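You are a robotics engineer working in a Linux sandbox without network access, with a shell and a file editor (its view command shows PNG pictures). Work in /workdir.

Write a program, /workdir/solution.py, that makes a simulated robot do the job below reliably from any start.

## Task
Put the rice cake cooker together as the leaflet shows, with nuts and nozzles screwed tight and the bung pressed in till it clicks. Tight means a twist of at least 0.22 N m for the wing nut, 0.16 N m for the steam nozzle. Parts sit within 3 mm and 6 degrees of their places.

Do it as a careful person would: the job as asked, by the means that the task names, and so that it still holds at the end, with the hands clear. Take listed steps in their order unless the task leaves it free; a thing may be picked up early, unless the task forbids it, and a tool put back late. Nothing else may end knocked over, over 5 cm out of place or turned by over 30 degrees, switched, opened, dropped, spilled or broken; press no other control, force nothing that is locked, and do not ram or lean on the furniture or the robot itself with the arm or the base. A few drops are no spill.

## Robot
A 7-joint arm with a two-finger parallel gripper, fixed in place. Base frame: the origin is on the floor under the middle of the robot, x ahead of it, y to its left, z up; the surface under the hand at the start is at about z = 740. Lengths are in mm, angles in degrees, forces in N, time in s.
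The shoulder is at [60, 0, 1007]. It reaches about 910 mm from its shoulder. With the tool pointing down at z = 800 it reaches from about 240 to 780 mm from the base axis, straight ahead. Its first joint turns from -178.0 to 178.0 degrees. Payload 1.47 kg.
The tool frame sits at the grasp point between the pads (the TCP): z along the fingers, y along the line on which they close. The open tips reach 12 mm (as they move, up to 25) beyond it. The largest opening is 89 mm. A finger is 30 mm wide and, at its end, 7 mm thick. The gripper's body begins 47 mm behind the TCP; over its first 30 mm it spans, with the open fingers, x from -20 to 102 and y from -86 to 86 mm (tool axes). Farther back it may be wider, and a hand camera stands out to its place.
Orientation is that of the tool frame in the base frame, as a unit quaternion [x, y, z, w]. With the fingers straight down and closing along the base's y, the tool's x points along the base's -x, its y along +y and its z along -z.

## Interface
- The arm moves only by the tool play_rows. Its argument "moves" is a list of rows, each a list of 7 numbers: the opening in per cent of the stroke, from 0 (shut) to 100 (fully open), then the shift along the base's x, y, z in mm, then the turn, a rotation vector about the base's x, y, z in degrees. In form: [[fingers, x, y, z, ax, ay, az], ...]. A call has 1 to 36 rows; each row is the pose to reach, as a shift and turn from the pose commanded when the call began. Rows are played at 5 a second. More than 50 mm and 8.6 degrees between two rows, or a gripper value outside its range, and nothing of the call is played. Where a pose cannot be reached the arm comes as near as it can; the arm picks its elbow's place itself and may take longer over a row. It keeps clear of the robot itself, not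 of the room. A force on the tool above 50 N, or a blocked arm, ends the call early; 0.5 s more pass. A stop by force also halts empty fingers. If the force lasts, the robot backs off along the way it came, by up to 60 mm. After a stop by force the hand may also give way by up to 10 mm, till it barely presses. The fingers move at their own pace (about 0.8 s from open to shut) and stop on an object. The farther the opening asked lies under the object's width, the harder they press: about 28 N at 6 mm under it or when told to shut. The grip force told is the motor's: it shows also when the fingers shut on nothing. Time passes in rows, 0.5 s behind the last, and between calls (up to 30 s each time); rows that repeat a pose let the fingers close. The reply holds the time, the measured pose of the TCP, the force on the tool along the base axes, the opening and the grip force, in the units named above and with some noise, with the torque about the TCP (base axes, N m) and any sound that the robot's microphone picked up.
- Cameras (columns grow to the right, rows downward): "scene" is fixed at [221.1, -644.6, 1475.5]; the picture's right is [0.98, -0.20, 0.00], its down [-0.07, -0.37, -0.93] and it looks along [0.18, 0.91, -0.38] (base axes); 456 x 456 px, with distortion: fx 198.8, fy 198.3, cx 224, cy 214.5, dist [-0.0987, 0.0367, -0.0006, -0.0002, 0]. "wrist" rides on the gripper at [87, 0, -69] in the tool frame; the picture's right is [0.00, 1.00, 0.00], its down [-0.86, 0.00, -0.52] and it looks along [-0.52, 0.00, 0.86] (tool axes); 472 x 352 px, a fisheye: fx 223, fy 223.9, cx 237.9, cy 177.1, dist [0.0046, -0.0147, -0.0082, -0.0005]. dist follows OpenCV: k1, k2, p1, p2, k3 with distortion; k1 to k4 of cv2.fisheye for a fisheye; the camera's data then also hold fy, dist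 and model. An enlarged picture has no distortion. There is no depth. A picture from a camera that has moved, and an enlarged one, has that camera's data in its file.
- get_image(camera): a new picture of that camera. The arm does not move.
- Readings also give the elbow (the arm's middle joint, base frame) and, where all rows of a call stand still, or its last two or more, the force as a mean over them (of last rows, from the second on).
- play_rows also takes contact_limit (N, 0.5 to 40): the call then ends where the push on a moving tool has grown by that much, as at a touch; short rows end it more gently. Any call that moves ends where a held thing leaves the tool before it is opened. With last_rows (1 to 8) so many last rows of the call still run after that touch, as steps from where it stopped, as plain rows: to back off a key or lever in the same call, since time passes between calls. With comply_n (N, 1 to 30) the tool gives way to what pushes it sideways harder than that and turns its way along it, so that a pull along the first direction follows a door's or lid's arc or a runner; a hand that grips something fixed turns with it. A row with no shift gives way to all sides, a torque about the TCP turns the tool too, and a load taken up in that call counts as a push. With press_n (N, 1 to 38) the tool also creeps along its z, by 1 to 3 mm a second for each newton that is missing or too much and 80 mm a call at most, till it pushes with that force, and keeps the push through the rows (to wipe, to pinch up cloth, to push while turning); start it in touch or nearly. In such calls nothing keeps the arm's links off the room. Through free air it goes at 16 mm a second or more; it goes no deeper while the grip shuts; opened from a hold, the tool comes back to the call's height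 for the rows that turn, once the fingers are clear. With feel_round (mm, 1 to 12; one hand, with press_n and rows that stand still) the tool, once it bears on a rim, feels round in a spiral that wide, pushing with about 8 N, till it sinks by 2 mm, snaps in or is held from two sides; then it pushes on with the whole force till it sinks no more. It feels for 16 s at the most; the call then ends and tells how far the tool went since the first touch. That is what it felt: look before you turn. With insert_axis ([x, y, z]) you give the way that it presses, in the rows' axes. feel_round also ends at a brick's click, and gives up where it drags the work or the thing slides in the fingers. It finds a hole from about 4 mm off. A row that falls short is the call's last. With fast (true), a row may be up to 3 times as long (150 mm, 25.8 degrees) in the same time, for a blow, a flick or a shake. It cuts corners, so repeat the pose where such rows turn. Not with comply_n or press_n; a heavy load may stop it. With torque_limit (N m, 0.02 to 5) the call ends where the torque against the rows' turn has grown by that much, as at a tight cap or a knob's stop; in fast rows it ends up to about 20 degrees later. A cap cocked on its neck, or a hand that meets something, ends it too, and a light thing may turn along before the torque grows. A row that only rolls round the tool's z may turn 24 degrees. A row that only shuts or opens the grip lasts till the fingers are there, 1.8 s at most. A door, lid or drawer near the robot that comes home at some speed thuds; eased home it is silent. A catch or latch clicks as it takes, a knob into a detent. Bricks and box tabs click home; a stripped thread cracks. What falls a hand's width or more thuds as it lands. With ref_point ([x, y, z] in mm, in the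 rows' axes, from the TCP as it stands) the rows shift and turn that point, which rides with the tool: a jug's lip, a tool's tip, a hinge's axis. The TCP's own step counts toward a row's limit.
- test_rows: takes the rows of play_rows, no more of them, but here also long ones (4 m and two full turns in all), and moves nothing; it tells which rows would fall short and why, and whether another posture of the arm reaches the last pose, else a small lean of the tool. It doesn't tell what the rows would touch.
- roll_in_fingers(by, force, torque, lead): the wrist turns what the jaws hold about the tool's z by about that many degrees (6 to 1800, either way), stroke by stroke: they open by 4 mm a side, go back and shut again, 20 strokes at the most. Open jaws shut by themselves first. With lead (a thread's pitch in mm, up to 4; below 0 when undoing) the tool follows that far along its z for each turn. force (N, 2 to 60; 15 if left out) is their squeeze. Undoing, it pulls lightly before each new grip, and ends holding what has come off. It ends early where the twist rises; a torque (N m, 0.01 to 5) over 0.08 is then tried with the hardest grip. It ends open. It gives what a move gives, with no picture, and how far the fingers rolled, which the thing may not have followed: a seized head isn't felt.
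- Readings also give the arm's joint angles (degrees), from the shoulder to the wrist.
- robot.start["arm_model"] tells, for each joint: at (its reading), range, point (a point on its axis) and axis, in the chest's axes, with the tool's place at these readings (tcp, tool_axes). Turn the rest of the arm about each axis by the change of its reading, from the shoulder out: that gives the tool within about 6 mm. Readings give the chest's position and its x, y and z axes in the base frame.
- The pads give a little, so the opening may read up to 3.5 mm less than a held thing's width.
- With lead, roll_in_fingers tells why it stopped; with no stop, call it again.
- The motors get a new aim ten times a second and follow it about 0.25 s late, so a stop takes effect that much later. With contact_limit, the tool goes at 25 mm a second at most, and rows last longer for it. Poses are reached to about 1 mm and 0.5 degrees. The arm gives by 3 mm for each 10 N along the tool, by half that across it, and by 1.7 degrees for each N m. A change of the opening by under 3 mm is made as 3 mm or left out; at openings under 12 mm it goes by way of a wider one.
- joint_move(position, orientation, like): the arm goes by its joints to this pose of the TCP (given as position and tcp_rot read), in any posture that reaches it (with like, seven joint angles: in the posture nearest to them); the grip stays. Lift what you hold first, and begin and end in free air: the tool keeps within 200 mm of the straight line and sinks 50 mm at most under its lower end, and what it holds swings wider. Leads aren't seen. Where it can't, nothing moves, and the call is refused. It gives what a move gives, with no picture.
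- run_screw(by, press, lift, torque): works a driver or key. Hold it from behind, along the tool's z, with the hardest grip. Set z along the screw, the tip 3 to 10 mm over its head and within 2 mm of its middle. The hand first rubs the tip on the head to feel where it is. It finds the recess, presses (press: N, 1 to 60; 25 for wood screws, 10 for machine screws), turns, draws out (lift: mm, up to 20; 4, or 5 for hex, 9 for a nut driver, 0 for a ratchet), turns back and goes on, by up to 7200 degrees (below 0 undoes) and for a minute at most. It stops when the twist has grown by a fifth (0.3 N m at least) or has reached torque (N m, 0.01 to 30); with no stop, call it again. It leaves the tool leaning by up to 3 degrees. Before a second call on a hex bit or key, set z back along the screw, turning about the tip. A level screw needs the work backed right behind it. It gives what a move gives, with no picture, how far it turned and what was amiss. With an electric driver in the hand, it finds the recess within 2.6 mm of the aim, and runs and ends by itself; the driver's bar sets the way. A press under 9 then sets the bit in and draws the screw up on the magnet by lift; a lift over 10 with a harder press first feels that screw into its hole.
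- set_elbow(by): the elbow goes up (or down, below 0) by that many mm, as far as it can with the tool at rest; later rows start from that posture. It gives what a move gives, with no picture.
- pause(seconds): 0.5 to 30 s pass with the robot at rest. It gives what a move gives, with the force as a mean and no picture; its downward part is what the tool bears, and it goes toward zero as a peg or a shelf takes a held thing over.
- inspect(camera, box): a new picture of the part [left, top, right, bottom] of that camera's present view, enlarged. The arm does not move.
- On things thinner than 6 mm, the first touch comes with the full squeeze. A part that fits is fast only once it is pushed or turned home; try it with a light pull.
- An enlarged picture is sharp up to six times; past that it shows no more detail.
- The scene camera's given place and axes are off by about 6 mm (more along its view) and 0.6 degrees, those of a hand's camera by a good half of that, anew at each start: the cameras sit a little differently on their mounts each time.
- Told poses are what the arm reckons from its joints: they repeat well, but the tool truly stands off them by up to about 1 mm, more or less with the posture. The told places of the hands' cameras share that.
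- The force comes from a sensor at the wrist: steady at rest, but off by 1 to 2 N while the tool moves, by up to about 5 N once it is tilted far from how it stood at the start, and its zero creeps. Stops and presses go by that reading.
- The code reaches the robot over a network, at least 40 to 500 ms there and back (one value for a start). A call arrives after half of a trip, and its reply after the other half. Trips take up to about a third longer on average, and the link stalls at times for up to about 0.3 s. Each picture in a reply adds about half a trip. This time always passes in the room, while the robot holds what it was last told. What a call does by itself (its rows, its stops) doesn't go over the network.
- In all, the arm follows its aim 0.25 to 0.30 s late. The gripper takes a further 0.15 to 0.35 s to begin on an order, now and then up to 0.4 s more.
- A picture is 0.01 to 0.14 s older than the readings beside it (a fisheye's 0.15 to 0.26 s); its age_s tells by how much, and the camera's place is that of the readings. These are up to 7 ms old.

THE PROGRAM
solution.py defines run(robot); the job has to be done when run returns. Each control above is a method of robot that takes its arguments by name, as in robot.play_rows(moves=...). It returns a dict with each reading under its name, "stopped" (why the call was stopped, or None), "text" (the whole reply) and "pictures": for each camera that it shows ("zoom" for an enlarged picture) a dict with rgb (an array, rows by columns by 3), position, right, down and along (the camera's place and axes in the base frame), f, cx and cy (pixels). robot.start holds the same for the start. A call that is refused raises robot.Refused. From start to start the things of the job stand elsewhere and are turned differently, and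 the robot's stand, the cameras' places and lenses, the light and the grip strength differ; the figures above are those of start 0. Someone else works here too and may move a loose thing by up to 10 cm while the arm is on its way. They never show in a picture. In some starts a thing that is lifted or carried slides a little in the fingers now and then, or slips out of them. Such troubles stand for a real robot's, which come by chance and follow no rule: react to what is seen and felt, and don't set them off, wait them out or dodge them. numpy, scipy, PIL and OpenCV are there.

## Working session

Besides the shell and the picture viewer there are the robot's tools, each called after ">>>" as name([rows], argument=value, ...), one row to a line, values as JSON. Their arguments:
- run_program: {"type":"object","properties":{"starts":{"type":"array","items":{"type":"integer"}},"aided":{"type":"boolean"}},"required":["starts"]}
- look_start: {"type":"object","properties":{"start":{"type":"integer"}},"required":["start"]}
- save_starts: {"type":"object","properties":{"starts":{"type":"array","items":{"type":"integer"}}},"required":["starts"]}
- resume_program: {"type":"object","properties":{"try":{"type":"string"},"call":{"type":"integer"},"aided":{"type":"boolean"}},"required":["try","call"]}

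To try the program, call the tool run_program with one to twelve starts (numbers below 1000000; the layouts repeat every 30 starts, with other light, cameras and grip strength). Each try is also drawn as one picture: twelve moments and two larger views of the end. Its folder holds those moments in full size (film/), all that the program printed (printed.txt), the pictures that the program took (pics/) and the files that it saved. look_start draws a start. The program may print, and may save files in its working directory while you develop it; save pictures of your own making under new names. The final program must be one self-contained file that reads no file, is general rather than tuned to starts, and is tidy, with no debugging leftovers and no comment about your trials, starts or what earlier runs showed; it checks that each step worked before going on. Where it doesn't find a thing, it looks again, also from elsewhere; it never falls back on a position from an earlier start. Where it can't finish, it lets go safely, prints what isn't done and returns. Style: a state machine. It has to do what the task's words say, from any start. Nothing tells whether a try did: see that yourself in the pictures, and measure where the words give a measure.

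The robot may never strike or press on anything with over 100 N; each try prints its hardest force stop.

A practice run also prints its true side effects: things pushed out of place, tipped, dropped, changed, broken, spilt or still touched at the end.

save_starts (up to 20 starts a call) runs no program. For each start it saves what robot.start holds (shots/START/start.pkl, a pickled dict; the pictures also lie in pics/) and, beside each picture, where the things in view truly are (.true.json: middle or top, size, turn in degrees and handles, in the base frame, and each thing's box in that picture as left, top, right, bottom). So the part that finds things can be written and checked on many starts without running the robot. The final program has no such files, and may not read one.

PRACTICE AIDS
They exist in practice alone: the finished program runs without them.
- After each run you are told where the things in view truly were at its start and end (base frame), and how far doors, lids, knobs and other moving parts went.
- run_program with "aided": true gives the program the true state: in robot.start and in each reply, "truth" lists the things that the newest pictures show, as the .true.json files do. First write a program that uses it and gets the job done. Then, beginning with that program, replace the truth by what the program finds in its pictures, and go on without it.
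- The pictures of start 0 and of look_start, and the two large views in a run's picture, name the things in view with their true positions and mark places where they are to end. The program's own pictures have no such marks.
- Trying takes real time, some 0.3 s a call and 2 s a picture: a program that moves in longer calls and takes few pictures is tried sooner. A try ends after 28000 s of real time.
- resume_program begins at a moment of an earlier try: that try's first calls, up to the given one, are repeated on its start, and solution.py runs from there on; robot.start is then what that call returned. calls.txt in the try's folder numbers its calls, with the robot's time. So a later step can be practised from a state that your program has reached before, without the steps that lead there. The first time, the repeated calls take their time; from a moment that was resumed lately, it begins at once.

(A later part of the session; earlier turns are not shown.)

```bash
cd /workdir; cat src/a_geom.py src/b_parts.py
```

```text
"""Puts the rice cake cooker together: plate, ring, lid, wing nuts, nozzles, bung, tubes.

Lengths are in mm and angles in degrees. A pose is a 4 x 4 matrix in the base frame.
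"""
import functools
import itertools
import operator

import cv2
import numpy as np
from scipy.optimize import least_squares
from scipy.spatial.transform import Rotation

TABLE = 740.0
SHOULDER = np.array([60.0, 0.0, 1007.0])
WIDEST_AZIMUTH = 105  # Farther round, the arm meets the robot's mast.
X, Y, Z = np.eye(3)
first = operator.itemgetter(0)


class Trouble(Exception):
    """A step did not go as planned."""


# ---------------------------------------------------------------- geometry

def unit(v):
    v = np.asarray(v, float)
    return v / np.linalg.norm(v)


def wrap(angle, period=360):
    return (angle + period / 2) % period - period / 2


def heading(angle):
    return np.array([np.cos(np.radians(angle)), np.sin(np.radians(angle)), 0.0])


def bearing(v):
    return float(np.degrees(np.arctan2(v[1], v[0])))


def polar(azimuth, radius, z):
    """A point given round the shoulder's axis."""
    return heading(azimuth) * radius + [SHOULDER[0], SHOULDER[1], z]


def azimuth_of(point):
    return bearing(point - SHOULDER)


def flat(v):
    return float(np.hypot(v[0], v[1]))


def shift(v):
    pose = np.eye(4)
    pose[:3, 3] = v
    return pose


def turn(axis, angle=1.0):
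    """The pose turned by angle times the length of axis."""
    pose = np.eye(4)
    pose[:3, :3] = cv2.Rodrigues(np.radians(angle) * np.asarray(axis, float))[0]
    return pose


def turn_about(point, axis, angle=1.0):
    return shift(point) @ turn(axis, angle) @ shift(-np.asarray(point, float))


def inverse(pose):
    return np.linalg.inv(pose)


def apply(pose, points):
    return np.asarray(points, float) @ pose[:3, :3].T + pose[:3, 3]


def place_of(pose):
    return pose[:3, 3].copy()


def rotation_between(a, b):
    """The rotation vector, in base axes, that takes pose a to pose b."""
    return Rotation.from_matrix(b[:3, :3] @ a[:3, :3].T).as_rotvec(degrees=True)


def alike(a, b, distance, angle):
    return np.linalg.norm(a[:3, 3] - b[:3, 3]) < distance and np.linalg.norm(rotation_between(a, b)) < angle


def angle_between(u, v):
    return float(np.degrees(np.arccos(np.clip(unit(u) @ unit(v), -1, 1))))


def tool_pose(point, camera_side, lean=0.0, toward=0.0):
    """Fingers down at point, camera on that side, then leant so that the tips point toward a bearing."""
    return shift(point) @ turn(heading(toward - 90), lean) @ turn(Z, camera_side) @ turn(X, 180)


def circle(centre, radius, count):
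    angles = np.linspace(0, 2 * np.pi, count, endpoint=False)
    return np.asarray(centre, float) + radius * np.c_[np.cos(angles), np.sin(angles), 0 * angles]


class Kinematics:
    """The arm as seven joint axes, from the model that the robot tells."""

    def __init__(self, start):
        model, chest = start["arm_model"], np.array(start["chest position"], float)
        self.rest = np.array(model["at"], float)
        self.limits = np.array(model["range"], float) + np.outer([4, 4, 4, 0, 4, 4, 4], [1, -1])
        self.limits[0] = -WIDEST_AZIMUTH - 3, WIDEST_AZIMUTH + 3
        self.points = np.array(model["point"], float) + chest
        self.axes = np.array([unit(axis) for axis in model["axis"]])
        self.tool = shift(np.array(model["tcp"]) + chest)
        self.tool[:3, :3] = Rotation.from_matrix(np.array(model["tool_axes"]).T).as_matrix()

    def forward(self, joints):
        """The tool's pose, and a point and the direction of each joint axis."""
        rotation, offset, points, axes = np.eye(3), np.zeros(3), [], []
        for point, axis, angle in zip(self.points, self.axes, np.radians(joints - self.rest)):
            points.append(rotation @ point + offset)
            axes.append(rotation @ axis)
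            rotation = rotation @ cv2.Rodrigues(axis * angle)[0]
            offset = points[-1] - rotation @ point
        pose = shift(offset)
        pose[:3, :3] = rotation
        return pose @ self.tool, np.array(points), np.array(axes)

    def solve(self, goal, seed=None):
        """Joint angles for the goal, with the elbow up and every joint in its range, or None."""
        if np.linalg.norm(apply(goal, [0, 0, -247]) - SHOULDER) > 730:
            return None
        joints = np.array([azimuth_of(place_of(goal)), 10, 0, 70, 0, 60, 0] if seed is None else seed, float)
        if seed is None:
            joints[6] = rotation_between(self.forward(joints)[0], goal) @ -Z
        for step in range(40):
            pose, points, axes = self.forward(joints)
            error = np.r_[(goal[:3, 3] - pose[:3, 3]) / 300, cv2.Rodrigues(goal[:3, :3] @ pose[:3, :3].T)[0].ravel()]
            swing = -np.radians(joints[2]) * 0.7 * (seed is None and step < 20)
            if np.linalg.norm(error) < 5e-4 and abs(swing) < 0.01:
                return joints if ((joints > self.limits[:, 0]) & (joints < self.limits[:, 1])).all() else None
            jacobian = np.vstack([np.cross(axes, pose[:3, 3] - points).T / 300, axes.T])
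            back = jacobian.T @ np.linalg.inv(jacobian @ jacobian.T + 1e-4 * np.eye(6))
            change = back @ error + (np.eye(7) - back @ jacobian)[:, 2] * swing
            joints = joints + np.degrees(change) * min(1, 0.5 / np.abs(change).max())
            joints[[4, 6]] = wrap(joints[[4, 6]])
        return None


# ---------------------------------------------------------------- the parts and the hand

def turned(*profile, at=(0, 0)):
    """Points of a convex solid of revolution, from (radius, height) pairs."""
    return np.vstack([circle([*at, z], r, 36 if r > 30 else 20) for r, z in profile])


def block(xs, ys, zs, step=1000):
    """Points on the faces of a box."""
    grids = [np.linspace(min(a), max(a), int(np.ceil(np.ptp(a) / step)) + 1) for a in (xs, ys, zs)]
    points = np.stack(np.meshgrid(*grids), -1).reshape(-1, 3)
    return points[((points == points.min(0)) | (points == points.max(0))).any(1)]


def rim(radius, z, at=(0, 0)):
    """A round edge, as rows of a point and a tangent."""
    spokes = circle([0, 0, 0], 1, int(12 + radius))
    return np.c_[spokes * radius + [*at, z], np.cross(Z, spokes)]


def ridge(a, b, count):
    """A straight edge, as rows of a point and a tangent."""
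    a, b = np.array(a, float), np.array(b, float)
    return np.c_[a + (np.arange(count)[:, None] + 0.5) / count * (b - a), np.tile(unit(b - a), (count, 1))]


def ears(half_width, reach, z):
    return [edge for s in (-1, 1) for edge in (
        ridge([-half_width + 2, s * reach, z], [half_width - 2, s * reach, z], 6),
        ridge([-half_width, s * 91, z], [-half_width, s * (reach - 2), z], 6),
        ridge([half_width, s * 91, z], [half_width, s * (reach - 2), z], 6))]


class Kind:
    """A part's shape, in a frame with the origin under its middle and z up.

    solids are convex pieces, rims are sharp edges seen from above, outlined picks the
    solids whose silhouettes count as edges, marks are the round patches (tone, inner radius,
    outer radius, height) that give it away, rests are the ways it can stand or lie (tilt, roll),
    and period is the turn after which it looks the same (0 for a round part).
    """

    def __init__(self, name, marks, solids, rims=(), outlined=slice(None), rests=(), period=0):
        self.name, self.marks, self.solids, self.period = name, marks, solids, period
        self.rims = np.vstack([np.zeros((0, 6)), *rims])
        self.outlined = solids[outlined]
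        self.points = np.vstack(solids)
        self.middle = np.array([0, 0, self.points[:, 2].max() / 2])
        self.radius = np.linalg.norm(self.points - self.middle, axis=1).max()
        self.rests = [(0, 0), *rests]

    def resting(self, point, yaw=0.0, tilt=0.0, roll=0.0):
        """Its pose on the table with its middle over point; if it lies, its top points along yaw."""
        pose = turn(Z, yaw) @ turn(Y, tilt) @ turn(Z, roll) @ shift(-self.middle)
        return shift([point[0], point[1], TABLE - apply(pose, self.points)[:, 2].min()]) @ pose


WING = [(8.3, 3.5), (17, 8), (19.7, 15.7), (17, 22.5), (11.2, 21.3), (7, 11)]
STUDS = [(0, -100), (0, 100)]
SPIGOTS = [(0, 0), (-50, 0), (50, 0)]
FILLER = (-112, 0)

DRUM = Kind(
    "drum", [("grey", 68, 86, 99)],
    [*(turned((3.8, 107), (3.8, 119), at=at) for at in STUDS), turned((72, 0), (72, 96)), turned((86, 96), (86, 100)),
     *(block((-11, 11), (s * 88, s * 110), (94, 98)) for s in (-1, 1)), turned((14, 55), (14, 99), at=FILLER),
     block((-100, -72), (-8, 8), (55, 75)), *(block((72, 120), (0, s * 32), (60, 85)) for s in (-1, 1))],
    [rim(86, 99.3), rim(68, 103), rim(14, 99, FILLER), rim(8.5, 99, FILLER), *ears(11, 110, 98)],
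    slice(0, 2), period=360)
PLATE = Kind(
    "splash plate", [("grey", 15, 65, 32)],
    [turned((9.7, 77), (9.7, 92)), turned((2.8, 32), (2.8, 77)), turned((65, 0), (65, 32))],
    [rim(65, 32)], slice(0, 2))
RING = Kind("sealing ring", [("red", 70, 85, 8)], [turned((85, 0), (85, 8))], [rim(85, 8), rim(70, 8)], slice(0, 0))
LID = Kind(
    "lid", [("grey", 0, 86, 4)],
    [*(turned((11, 12), (11, 22.7), at=at) for at in SPIGOTS), *(turned((5.7, 23), (5.7, 30), at=at) for at in SPIGOTS),
     turned((86, 0), (86, 3)), turned((70, 3), (50, 8), (20, 11)),
     *(block((-13, 13), (s * 86, s * 112), (0, 3)) for s in (-1, 1))],
    [rim(86, 3), *ears(13, 112, 3), *(rim(4.4, 3, at) for at in STUDS), *(rim(2.5, 30, at) for at in SPIGOTS)],
    slice(0, 3), period=180)
NUT = Kind(
    "wing nut", [("grey", 0, 15, 10)],
    [turned((8.5, 0), (8.5, 11)), *(np.array([(x, s * r, z) for r, z in WING for x in (-2.2, 2.2)]) for s in (-1, 1))],
    [rim(8.5, 11), rim(4.9, 11)], rests=[(90, 0), (90, 20), (90, -20), (118.7, 0)], period=180)
NOZZLE = Kind(
    "steam nozzle", [("brass", 0, 13, 12)],
    [turned((13, 0), (13, 13.5)), turned((9.5, 13.5), (9.5, 30), (5.7, 40))], rests=[(101.5, 0)])
BUNG = Kind(
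    "bung", [("tan", 0, 12, 24)],
    [turned((8.5, 0), (8.5, 12)), turned((13, 12), (13, 27), (10, 30))], rests=[(90, 0), (180, 0)])
TUBE = Kind(
    "bamboo tube", [("purple", 0, 16, 55), ("tan", 8, 16, 110)],
    [turned((14.5, 0), (14.5, 110))], [rim(14.5, 110), rim(10, 110)], rests=[(90, 0)])
SEARCH_ORDER = (RING, PLATE, LID, TUBE, NOZZLE, BUNG, NUT)


class Thing:
    """A part where it is believed to be."""

    def __init__(self, kind, pose):
        self.kind, self.pose = kind, pose

    @property
    def middle(self):
        return apply(self.pose, self.kind.middle)

    @property
    def tilt(self):
        return angle_between(self.pose[:3, 2], Z)

    @property
    def yaw(self):
        return bearing(self.pose[:3, 1]) - 90

    def solids(self):
        return [apply(self.pose, solid) for solid in self.kind.solids]

    def posts(self):
        """Upright cylinders round its solids, as rows of x, y, radius, bottom, top."""
        rows = []
        for points in self.solids():
            low, high = points.min(0), points.max(0)
            centre = (low + high)[:2] / 2
            rows.append([*centre, np.linalg.norm(points[:, :2] - centre, axis=1).max(), low[2], high[2]])
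        return np.array(rows)


class Backdrop:
    """Something that is not bare table in a picture, and that hides no part."""

    def posts(self):
        return np.zeros((0, 5))


class Leaflet(Backdrop):
    """The card that leans back on the table; its frame has x along the foot and y toward the back."""
    HALF_WIDTH, HEIGHT, LEAN_BACK, DEPTH = 210, 266, 134, 193

    def __init__(self, pose):
        self.pose = pose

    def solids(self):
        side = [(0, 0), (self.LEAN_BACK, self.HEIGHT), (self.DEPTH, 0)]
        return [apply(self.pose, [(s * self.HALF_WIDTH, y, z) for y, z in side for s in (-1, 1)])]

    def distances(self, points):
        x, y, z = apply(inverse(self.pose), points).T
        face = (z * self.LEAN_BACK - y * self.HEIGHT) / np.hypot(self.LEAN_BACK, self.HEIGHT)
        return np.max([np.abs(x) - self.HALF_WIDTH, face, z - self.HEIGHT], axis=0)


CAMERA_PLACE = np.array([87.0, 0.0, -69.0])
CAMERA_AXIS = unit([-0.5174, 0.0, 0.8558])
STROKE = 88.8


def finger_reach(opening):
    """How far the tips stand beyond the TCP."""
    return float(np.interp(opening, [0, 20, 40, 60, 75, STROKE], [24.3, 25, 24, 21, 17, 12]))


def finger_solids(opening):
    tip, inner = finger_reach(opening), opening / 2
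    elbow = [np.interp(opening, [0, 24, 40, 60, STROKE], values) for values in ([54, 64, 71, 78, 87], [-36, -40, -45, -51, -65])]
    linkage = [(inner, tip - 38), (inner + 18, tip - 38), (inner + 39, tip - 58), elbow, (52, elbow[1] - 30)]
    linkage = np.array([(x, *point) for a, b in zip(linkage, linkage[1:]) for point in np.linspace(a, b, 4) for x in (-15, 0, 15)])
    return [solid * (1, s, 1) for s in (-1, 1) for solid in (
        block((-15, 15), (inner, inner + 7), (tip - 11, tip), 7.5),
        block((-15, 15), (inner, inner + 14), (tip - 38, tip - 11), 8), linkage)]


BODY_SOLIDS = [block((-25, 25), (-52, 52), (-75, -45), 13), block((-38, 38), (-52, 52), (-150, -75), 15),
               block((-57, -33), (-18, 18), (-118, -78), 12)]
CAMERA_SOLIDS = [block((76, 110), (-15, 15), (-98, -62), 12), block((38, 96), (-12, 12), (-150, -98), 13)]


@functools.lru_cache
def hand_points(opening):
    return np.vstack(finger_solids(opening) + BODY_SOLIDS + CAMERA_SOLIDS)
```

```bash
cd /workdir; cat src/c_vision.py
```

```text
# ---------------------------------------------------------------- pictures

def ramp(values, low, high):
    return np.clip((values - low) / (high - low), 0, 1)


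def log_tones(rgb):
    """Per pixel: warmth (red against green), yellowness and brightness, all as logarithms."""
    red, green, blue = cv2.split(np.log(cv2.GaussianBlur(rgb.astype(np.float32), (0, 0), 0.8) + 6))
    return np.dstack([red - green + 0.35 * (blue - green), green - blue, green])


def white_point(rgb):
    """The warmth and yellowness that this camera gives to grey things."""
    tones = log_tones(rgb)
    tones, white = tones[tones[..., 2] > 4.2][:, :2], np.array([0.01, 0.07])
    for width in (0.13, 0.07, 0.07):
        white = np.median(tones[(np.abs(tones - white) < (width, 0.22)).all(axis=1)], axis=0)
    return white


class Lens:
    """What is learnt about the wrist camera: how it sits on its mount, and its colour cast."""

    def __init__(self, start):
        shot = start["pictures"]["wrist"]
        self.focus, self.centre = shot["f"], np.array([shot["cx"], shot["cy"]])
        self.size = np.array(shot["rgb"].shape[1::-1])
        self.white = white_point(shot["rgb"])
        self.mount = np.zeros(6)
        tool = shift(start["position"])
        tool[:3, :3] = Rotation.from_quat(start["tcp_rot"]).as_matrix()
        self.on_tool = inverse(tool) @ camera_pose(shot)

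    def box(self, tool, points):
        """The square of the fisheye's view that takes in these points, as far as it can."""
        low, high = np.zeros(2), self.size * (1, 0.9)
        if points is not None:
            x, y, z = apply(inverse(tool @ self.on_tool), points).T
            spread = np.hypot(x, y) + 1e-9
            pixels = self.centre + np.c_[x, y] * (self.focus * np.arctan2(spread, z) / spread)[:, None]
            low, high = np.maximum(pixels.min(0), 0), np.minimum(pixels.max(0), self.size)
        half = np.clip((high - low).max() / 2, 40, 150)
        centre = np.clip((low + high) / 2, half, self.size - half)
        return [int(v) for v in (*(centre - half), *(centre + half))]


def camera_pose(shot):
    pose = shift(shot["position"])
    pose[:3, :3] = Rotation.from_matrix(np.array([shot["right"], shot["down"], shot["along"]]).T).as_matrix()
    return pose


def nudge(values):
    """A small change of pose: three shifts, then a rotation vector."""
    return shift(values[:3]) @ turn(values[3:])


class Picture:
    """An enlarged wrist picture, split into the tones of the parts."""

    def __init__(self, shot, lens, opening):
        self.lens, self.told = lens, camera_pose(shot)
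        self.tool = self.told @ inverse(lens.on_tool)
        self.matrix = np.array([[shot["f"], 0, shot["cx"]], [0, shot["f"], shot["cy"]], [0, 0, 1]])
        self.rgb = shot["rgb"]
        self.smooth = cv2.GaussianBlur(np.sqrt(self.rgb.astype(np.float32) * 255), (0, 0), 0.8)
        warm, yellow, light = cv2.split(log_tones(self.rgb))
        warm, yellow = warm - lens.white[0], yellow - lens.white[1]
        wood = ramp(warm, 0.06, 0.13) * ramp(-warm, -0.44, -0.36) * ramp(yellow, -0.06, 0.02) * ramp(-yellow, -1.05, -0.85)
        light -= np.median(light[wood > 0.9]) if wood.mean() > 0.05 else 4.4
        wood *= ramp(light, -1.2, -0.8)
        self.tones = {
            "wood": wood,
            "other": 1 - wood,
            "grey": ramp(-warm, -0.12, -0.06) * ramp(-yellow, -0.24, -0.14) * ramp(light, -0.9, -0.4),
            "red": ramp(warm, 0.38, 0.5) * ramp(yellow, -0.1, 0),
            "brass": np.maximum(ramp(-warm, -0.17, -0.1) * ramp(yellow, 0.3, 0.45), ramp(yellow, 0.85, 1.05)),
            "tan": ramp(-warm, -0.14, -0.08) * ramp(yellow, 0.12, 0.2) * ramp(-yellow, -0.6, -0.45) * ramp(light, 0, 0.3),
            "purple": ramp(warm, 0.08, 0.16) * ramp(-yellow, 0.05, 0.2) * ramp(light, -1.7, -1.3)}
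        self.tones = {name: layer.astype(np.float32) for name, layer in self.tones.items()}
        self.fingers = self.cover([apply(self.tool, solid) for solid in finger_solids(opening) + BODY_SOLIDS], 3)

    @property
    def camera(self):
        return self.told @ nudge(self.lens.mount)

    def project(self, points, camera=None):
        seen = apply(inverse(self.camera if camera is None else camera), points)
        return (seen / np.maximum(seen[:, 2:], 5) @ self.matrix.T)[:, :2]

    def cover(self, solids, margin):
        """1 where the solids, grown by margin mm, are seen."""
        mask = np.zeros(self.rgb.shape[:2], np.uint8)
        for points in solids:
            depths = apply(inverse(self.camera), points)[:, 2]
            if (depths > 10).sum() > 2:
                hull = cv2.convexHull(np.round(self.project(points[depths > 10])).astype(np.int32))
                cv2.fillConvexPoly(mask, hull, 1)
                cv2.polylines(mask, [hull], True, 1, 1 + int(2 * margin * self.matrix[0, 0] / max(depths.mean(), 80)))
        return mask

    def open_view(self, others, margin=3):
        """1 where neither the hand nor those things are in the picture."""
        solids = [solid for thing in others for solid in thing.solids()]
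        return 1 - (self.fingers | self.cover(solids, margin)).astype(np.float32)

    def from_above(self, layer, grid, height):
        """The layer laid onto a level grid at that height, and 0 off the picture."""
        plane = np.array([[grid.cell, 0, grid.corner[0]], [0, grid.cell, grid.corner[1]], [0, 0, height], [0, 0, 1]])
        seen = inverse(self.camera)[:3] @ plane
        columns, rows = grid.size
        ahead = seen[2, 0] * np.arange(columns) + seen[2, 1] * np.arange(rows)[:, None] + seen[2, 2] > 0
        flags = cv2.INTER_LINEAR | cv2.WARP_INVERSE_MAP
        return cv2.warpPerspective(layer, self.matrix @ seen, grid.size, flags=flags) * ahead

    def find_edges(self, points, tangents, reach):
        """The nearest strong edge across each point, within reach pixels: places, normals, strengths."""
        pixels = self.project(points)
        along = self.project(points + 0.1 * tangents) - pixels
        along /= np.linalg.norm(along, axis=1, keepdims=True) + 1e-12
        normals = np.c_[along[:, 1], -along[:, 0]]
        offsets = np.arange(-reach - 1, reach + 1.01, 0.5)
        line = pixels[:, None] + offsets[:, None] * normals[:, None]
        profile = sum(cv2.remap(self.smooth, (line + k * along[:, None]).astype(np.float32), None, cv2.INTER_LINEAR,
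                                borderMode=cv2.BORDER_REPLICATE) for k in (-1.5, 0, 1.5)) / 3
        slope = np.linalg.norm(profile[:, 2:] - profile[:, :-2], axis=2)
        before, middle, after, offsets = slope[:, :-2], slope[:, 1:-1], slope[:, 2:], offsets[2:-2]
        peaks = middle * (middle >= after) * (middle > before)
        best = np.arange(len(points)), np.argmax(peaks * np.exp(-(offsets / reach) ** 2), axis=1)
        curve = np.minimum(before[best] - 2 * middle[best] + after[best], -1e-6)
        found = offsets[best[1]] + np.clip(0.25 * (before[best] - after[best]) / curve, -0.5, 0.5)
        return pixels + found[:, None] * normals, normals, peaks[best]


class Grid:
    """Square cells on a level plane."""

    def __init__(self, centre, half_sizes, cell):
        counts = np.ceil(np.broadcast_to(half_sizes, 2) / cell).astype(int)
        self.cell, self.size = cell, tuple(int(n) for n in 2 * counts + 1)
        self.corner = np.asarray(centre[:2], float) - counts * cell

    def cells(self, points):
        return (np.asarray(points)[..., :2] - self.corner) / self.cell

    def peak(self, scores):
        _, score, _, cell = cv2.minMaxLoc(scores)
        return score, np.array([*(self.corner + np.array(cell) * self.cell), TABLE])

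    def annulus(self, inner, outer):
        steps = np.arange(-int(outer / self.cell), int(outer / self.cell) + 1) * self.cell
        radii = np.hypot(steps, steps[:, None])
        kernel = ((radii >= inner) & (radii <= outer)).astype(np.float32)
        return kernel / kernel.sum()


def correlate(layer, kernel):
    return cv2.filter2D(layer, -1, kernel, borderType=cv2.BORDER_CONSTANT)


# ---------------------------------------------------------------- fitting shapes to pictures

def in_sight(points, eye, posts):
    """Whether the line from each point to the eye passes all the posts."""
    if not len(posts):
        return np.ones(len(points), bool)
    way = eye - points
    centre = posts[:, :2] - points[:, None, :2]
    enter = np.maximum((posts[:, 3] + 0.3 - points[:, 2:]) / way[:, 2:], 0)
    leave = np.minimum((posts[:, 4] - 1.2 - points[:, 2:]) / way[:, 2:], 1)
    nearest = np.einsum("pqk,pk->pq", centre, way[:, :2]) / (way[:, :2] ** 2).sum(1, keepdims=True).clip(1e-6)
    gaps = np.linalg.norm(np.clip(nearest, enter, leave)[..., None] * way[:, None, :2] - centre, axis=2)
    return ~((enter < leave) & (gaps < posts[:, 2] - 0.5)).any(1)


def outline(picture, solids):
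    """The solids' joint silhouette, as rows of a point and a tangent."""
    corners = [picture.project(points).astype(np.float32) for points in solids]
    orders = [cv2.convexHull(pixels, returnPoints=False).ravel() for pixels in corners]
    hulls = [pixels[order] for pixels, order in zip(corners, orders)]
    rows = [np.zeros((0, 6))]
    for points, order, own in zip(solids, orders, hulls):
        for a, b in zip(points[order], np.roll(points[order], -1, axis=0)):
            edge = ridge(a, b, max(1, int(np.linalg.norm(b - a) / 2)))
            rows.append(edge[[all(hull is own or cv2.pointPolygonTest(hull, tuple(pixel), True) < -1.5 for hull in hulls)
                              for pixel in picture.project(edge[:, :3])]])
    return np.vstack(rows)


def visible_edges(picture, things, others):
    """The things' edges that the picture should show, and their share of all edges."""
    eye, shown, total = place_of(picture.camera), [], 0
    for thing in things:
        rims = thing.kind.rims if thing.tilt < 45 else thing.kind.rims[:0]
        rims = np.c_[apply(thing.pose, rims[:, :3]), rims[:, 3:] @ thing.pose[:3, :3].T]
        edges = np.vstack([rims, outline(picture, [apply(thing.pose, solid) for solid in thing.kind.outlined])])
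        posts = [other.posts() for other in [*things, *others] if other is not thing]
        shown.append(edges[in_sight(edges[:, :3], eye, np.vstack([np.zeros((0, 5)), *posts]))])
        total += len(edges)
    edges = np.vstack(shown)
    columns, rows = np.round(picture.project(edges[:, :3])).astype(int).T
    height, width = picture.fingers.shape
    inside = (columns > 3) & (columns < width - 4) & (rows > 3) & (rows < height - 4)
    edges = edges[inside][picture.fingers[rows[inside], columns[inside]] == 0]
    return edges, len(edges) / total


def fit_edges(pictures, things, others, spreads, reaches=(4, 2.5, 1.5, 1), frame=None, calibrate=False):
    """Moves the things, as one body, onto their edges in the pictures.

    spreads says how far they may move along and round each axis of frame; reaches are the
    search widths in mm. With calibrate the camera's mount is fitted too. Returns the share
    of the visible edge points that found an edge, and how many these were.
    """
    lens = pictures[0].lens
    frame = shift(things[0].middle) if frame is None else frame
    spreads = np.r_[spreads, np.array([4, 4, 8, 0.5, 0.5, 0.5]) * calibrate]
    free, values = spreads > 0, np.zeros(12)
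    poses, mount = [thing.pose for thing in things], lens.mount

    def motion(values):
        return frame @ nudge(values[:6]) @ inverse(frame)

    def misses(chosen):
        trial = values.copy()
        trial[free] = chosen
        move = motion(trial) @ inverse(motion(values))
        return np.concatenate([0.3 * chosen / spreads[free]] + [
            ((picture.project(apply(move, points), picture.told @ nudge(mount + trial[6:])) - found) * normals).sum(1) / scale
            for picture, points, found, normals, scale in matches])

    for reach in reaches:
        matches, expected = [], 0
        for picture in pictures:
            edges, _ = visible_edges(picture, things, others)
            if len(edges):
                scale = picture.matrix[0, 0] / np.linalg.norm(edges[:, :3].mean(0) - place_of(picture.camera))
                found, normals, strengths = picture.find_edges(edges[:, :3], edges[:, 3:], max(2.0, reach * scale))
                strong = strengths > 4
                matches.append((picture, edges[strong, :3], found[strong], normals[strong], scale))
                expected += len(edges)
        if sum(len(match[1]) for match in matches) < 12:
            return 0.0, 0
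        result = least_squares(misses, values[free], loss="cauchy", f_scale=reach / 4, max_nfev=12)
        values[free] = result.x
        lens.mount = mount + values[6:]
        for thing, pose in zip(things, poses):
            thing.pose = motion(values) @ pose
    hits = int((np.abs(result.fun[free.sum():]) < 0.6 * reaches[-1]).sum())
    return hits / expected, hits


ON_TABLE = (10, 10, 0, 0, 0, 15)


def fit_held(picture, thing):
    """The held thing, fitted anew from several ways that it may have slid in the fingers, and its share of edges."""
    kind, grip = thing.kind, picture.tool @ shift(Z * 18)
    spreads = (4, 0.3, 4, 3 if kind is RING else 0.3, 6, 8 if kind in (LID, RING) else 0)
    slides = [(0, 0, 0, 0, 0, 0), (0, 0, 4, 0, 0, 0), (0, 0, 2, 0, 6, 0), (0, 0, 2, 0, -6, 0)]
    slides += [(0, 0, 0, 0, 0, yaw) for yaw in (-10, -5, 5, 10) if kind is LID]
    fits = []
    for slide in slides:
        seen = Thing(kind, grip @ nudge(slide) @ inverse(grip) @ thing.pose)
        share, _ = fit_edges([picture], [seen], [], spreads, (4, 2.5, 1.5, 1) if kind.radius > 60 else (2.5, 1.5, 1), grip)
        fits.append((share + 0.05 * (not fits), seen))
    return max(fits, key=first)


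def fit_seated(pictures, thing, others):
    """A part on the cooker, fitted anew from several heights, and its share of edges."""
    fits = []
    for height in (0, 4, 8, 14):
        seen = Thing(thing.kind, shift(Z * height) @ thing.pose)
        share, _ = fit_edges(pictures, [seen], others, (3, 3, 3, 4, 4, 10 * bool(thing.kind.period)), (3, 2, 1.2, 1))
        fits.append((share + 0.05 * (not fits), seen))
    return max(fits, key=first)


def evidence(picture, kind):
    """How much each pixel looks like a small part of that kind."""
    if kind is TUBE:
        return picture.tones["other"] * (1 - picture.tones["grey"])
    return np.maximum(picture.tones[kind.marks[0][0]], 0.5 * picture.tones["other"])


def match_silhouettes(pictures, kind, point, reach, others):
    """For each way of resting, the pose within reach of point whose silhouette suits the pictures best, and its score."""
    grid, stencil = Grid(point, reach + 1.6 * kind.radius + 8, 1.0), Grid(point, 1.6 * kind.radius + 6, 1.0)
    within = grid.cells(point)
    near = np.hypot(np.arange(grid.size[0]) - within[0], np.arange(grid.size[1])[:, None] - within[1]) <= reach
    views = [(picture, evidence(picture, kind) - 0.4, picture.open_view(others)) for picture in pictures]
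    for tilt, roll in kind.rests:
        height, best = apply(kind.resting(point, 0, tilt), kind.middle)[2], (-1.0, None)
        layers = [(place_of(picture.camera), picture.from_above(layer * seen, grid, height),
                   picture.from_above(seen, grid, height)) for picture, layer, seen in views]
        period = kind.period if tilt % 180 == 0 else 360
        for yaw in np.arange(0, max(period, 1), 10):
            solids = Thing(kind, kind.resting(point, yaw, tilt, roll)).solids()
            total, weight = 0, 0
            for eye, layer, seen in layers:
                mask = np.zeros(stencil.size[::-1], np.uint8)
                for points in solids:
                    shadow = eye + (points - eye) * (eye[2] - height) / (eye[2] - points[:, 2:])
                    cv2.fillConvexPoly(mask, cv2.convexHull(np.round(16 * stencil.cells(shadow) - 0.5).astype(np.int32)), 1, shift=4)
                inside = mask.astype(np.float32)
                band = cv2.dilate(inside, cv2.getStructuringElement(cv2.MORPH_ELLIPSE, (11, 11))) - inside
                total = total + correlate(layer, inside / inside.sum() - band / band.sum())
                weight = weight + correlate(seen, (inside / inside.sum() + band / band.sum()) / 2)
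            score, found = grid.peak(total / np.maximum(weight, 0.8) * near)
            if score > best[0]:
                best = score, Thing(kind, kind.resting(found, yaw, tilt, roll))
        yield best


def fit_resting(pictures, thing, others):
    """Fits a part that rests on the table to its edges, and returns their share."""
    kind, lying = thing.kind, 45 < thing.tilt < 135
    spreads = (10, 10, 0, 8 * (kind is NUT and abs(thing.tilt - 90) < 5), 0, 15 * bool(kind.period or lying))
    reaches = (3, 2, 1.2, 1) if kind.radius < 60 else (9, 6, 4, 2.5, 1.5, 1)
    return fit_edges(pictures, [thing], others, spreads, reaches, shift(thing.middle) @ turn(Z, thing.yaw))[0]


def recognise(pictures, guess, reach, others):
    """The part within reach of the guess, however it rests, and its share of edges."""
    kind, same = guess.kind, Thing(guess.kind, guess.pose)
    fits = [(fit_resting(pictures, same, others), same)]
    if kind.radius < 60 and fits[0][0] < 0.85:
        matches = list(match_silhouettes(pictures, kind, guess.middle, reach, others))
        enough = max(0.3, max(score for score, _ in matches) - 0.2)
        fits += [(fit_resting(pictures, thing, others) - 0.03, thing) for score, thing in matches if score > enough]
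    share, seen = max(fits, key=first)
    if seen.tilt < 45 and guess.tilt < 45:
        seen.pose = seen.pose @ turn(Z, guess.yaw - seen.yaw + (wrap(seen.yaw - guess.yaw, kind.period) if kind.period else 0))
    return share, seen


def match_yaw(pictures, things):
    """Turns the things round the first one's axis until its ears, filler and handle show."""
    base = things[0]
    ends = [(0, s * y, 3 if base.kind is LID else 98) for s in (-1, 1) for y in (94, 98, 102, 106)]
    spots = np.array([(x + dx, y, z) for x, y, z in ends for dx in (-8, 0, 8)], float)
    if base.kind is DRUM:
        spots = np.vstack([spots, circle([*FILLER, 99], 11, 20)])
    views = [(picture, picture.tones["grey"] - picture.tones["wood"], picture.open_view([])) for picture in pictures]

    def score(yaw):
        total = 0
        for picture, layer, seen in views:
            for side, weight in ((0, 1), (-14, -0.5), (14, -0.5)):
                pixels = picture.project(apply(base.pose @ turn(Z, yaw + side), spots)).astype(np.float32)[None]
                total += weight * cv2.remap(layer * seen, pixels, None, cv2.INTER_LINEAR).sum()
        return total

    move = turn_about(place_of(base.pose), Z, max(np.arange(0, base.kind.period, 2), key=score))
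    for thing in things:
        thing.pose = move @ thing.pose


# ---------------------------------------------------------------- the table as a whole

TABLE_GRID = Grid((350, 0), (750, 1100), 3.0)


def mosaic(pictures, tone, height, others=()):
    """The tone on a level plane, averaged over the pictures, and how well each cell was seen."""
    total = weight = 0
    for picture in pictures:
        rows, columns = np.indices(picture.fingers.shape)
        rays = np.dstack([columns, rows, np.ones_like(rows)]) @ (picture.camera[:3, :3] @ inverse(picture.matrix)).T
        steep = (np.clip(-rays[..., 2] / np.linalg.norm(rays, axis=2), 0, 1) ** 4).astype(np.float32)
        seen = picture.open_view(others, 6) * steep
        total = total + picture.from_above(picture.tones[tone] * seen, TABLE_GRID, height)
        weight = weight + picture.from_above(seen, TABLE_GRID, height)
    return total / np.maximum(weight, 0.1), weight


def table_top(pictures):
    """The cells of the table, whatever stands on it."""
    wood = (mosaic(pictures, "wood", TABLE)[0] > 0.6).astype(np.uint8)
    wood = cv2.morphologyEx(wood, cv2.MORPH_OPEN, np.ones((3, 3), np.uint8))
    broad = cv2.morphologyEx(wood, cv2.MORPH_OPEN, np.ones((9, 9), np.uint8))
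    count, labels, stats, _ = cv2.connectedComponentsWithStats(cv2.dilate(broad, np.ones((41, 41), np.uint8)))
    if count < 2:
        raise Trouble("the table is not in view")
    cells = cv2.findNonZero(broad * (labels == 1 + np.argmax(stats[1:, cv2.CC_STAT_AREA])))
    top = np.zeros_like(wood)
    cv2.fillConvexPoly(top, cv2.convexHull(cells), 1)
    return top


class Floor(Backdrop):
    """All that lies beyond the table's edges, as strips level with the table."""

    def __init__(self, top):
        cells = cv2.approxPolyDP(cv2.convexHull(cv2.findNonZero(top)), 1, True)[:, 0]
        corners = np.c_[cells * TABLE_GRID.cell + TABLE_GRID.corner, np.full(len(cells), TABLE)]
        self.strips = []
        for a, b in zip(corners, np.roll(corners, -1, axis=0)):
            out = np.cross(unit(b - a), Z)
            out *= np.sign(out @ (a - corners.mean(0)))
            self.strips.append(np.array([p + out * d for p in np.linspace(a, b, 25) for d in (2, 60, 120)]))

    def solids(self):
        return self.strips


def find_leaflet(pictures):
    """The leaflet, by its foot: a straight pale edge with wood before it and at both ends."""
    coarse = [cv2.resize(mosaic(pictures, tone, TABLE)[0], None, fx=0.5, fy=0.5, interpolation=cv2.INTER_AREA)
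              for tone in ("grey", "wood")]
    cell, half = 2 * TABLE_GRID.cell, Leaflet.HALF_WIDTH
    steps = np.arange(-46, 47) * cell
    rows, columns = np.indices(coarse[0].shape)
    places = np.dstack([columns, rows]) * cell + TABLE_GRID.corner + cell / 4
    best = 0.0, None
    for yaw in np.arange(-180, 180, 3):
        along, back = heading(yaw)[:2], heading(yaw + 90)[:2]
        x, y = (steps * way[0] + steps[:, None] * way[1] for way in (along, back))
        patches = ((np.abs(x) < half) & (y > 0) & (y < 36), (np.abs(x) < half) & (y < 0) & (y > -36),
                   (np.abs(np.abs(x) - half - 30) < 25) & (np.abs(y) < 15))
        card, before, ends = (patch.astype(np.float32) / patch.sum() for patch in patches)
        scores = (correlate(coarse[0], card) + correlate(coarse[1], before + ends)) / 3
        _, score, _, (column, row) = cv2.minMaxLoc(scores * ((places - SHOULDER[:2]) @ back > 400))
        if score > best[0]:
            best = score, Leaflet(shift([*places[row, column], TABLE]) @ turn(Z, yaw))
    return best[1] if best[0] > 0.78 else None


def find_disc(pictures, kind, foot, others, top):
    """The best place for a big round part with its foot at that height, and its score."""
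    tone, inner, outer, height = kind.marks[0]
    scores = correlate(mosaic(pictures, tone, foot + height, others)[0], TABLE_GRID.annulus(inner + 2, outer - 2))
    scores -= correlate(mosaic(pictures, tone, foot + height)[0], TABLE_GRID.annulus(outer + 4, outer + 16))
    return TABLE_GRID.peak(scores * top)


def best_views(pictures, point, others, count=2):
    """The pictures that show the point most nearly from above."""
    def merit(picture):
        pixels = picture.project(circle(point, 25, 12)).astype(np.float32)[None]
        share = cv2.remap(picture.open_view(others), pixels, None, cv2.INTER_NEAREST).mean()
        return share * unit(place_of(picture.camera) - point)[2] ** 3

    merits = [merit(picture) for picture in pictures]
    return [pictures[k] for k in np.argsort(merits)[::-1][:count] if merits[k] >= 0.5 * max(merits)]


def find_small(pictures, kind, count, others, top):
    """Candidates for small parts of a kind: blobs of its tone, with the scores of their silhouettes."""
    scores, found = 0, []
    for tone, inner, outer, height in kind.marks:
        layer = mosaic(pictures, tone, TABLE + height, others)[0]
        blob = correlate(layer, TABLE_GRID.annulus(inner, outer)) - correlate(layer, TABLE_GRID.annulus(outer + 12, outer + 24))
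        scores = scores + blob.clip(0) * top
    for _ in range(count + 3):
        score, point = TABLE_GRID.peak(scores)
        if score < 0.05:
            break
        cv2.circle(scores, tuple(int(c) for c in np.round(TABLE_GRID.cells(point))), int(30 / TABLE_GRID.cell), 0, -1)
        views = best_views(pictures, point + kind.middle, others)
        found.append(max(match_silhouettes(views, kind, point, 30 if kind is TUBE else 12, others), key=first))
    return sorted(found, key=first, reverse=True)


def find_loose(pictures, counts, others, top):
    """The loose parts on the table, each masking the search for the next, and the doubtful candidates."""
    found, doubtful = [], []
    for kind, count in counts.items():
        if kind is NOZZLE:
            others = [*others, Floor(top)]
        if not count:
            continue
        if kind.radius > 60:
            score, point = find_disc(pictures, kind, TABLE, others + found, top)
            candidates = [(score, Thing(kind, kind.resting(point)))]
            if kind.period:
                match_yaw(best_views(pictures, point, [], 3), [candidates[0][1]])
        else:
            candidates = find_small(pictures, kind, count, others + found, top)
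        for score, thing in candidates:
            if score > 0.2 and is_new(thing, found, count):
                (found if score > (0.5 if kind is TUBE else 0.6) else doubtful).append(thing)
    return found, doubtful


def is_new(thing, known, count):
    """Whether the thing can be one more of count such parts."""
    like = [other for other in known if other.kind is thing.kind]
    return len(like) < count and all(flat(thing.middle - other.middle) > 0.8 * max(other.kind.radius, 28) for other in like)
```

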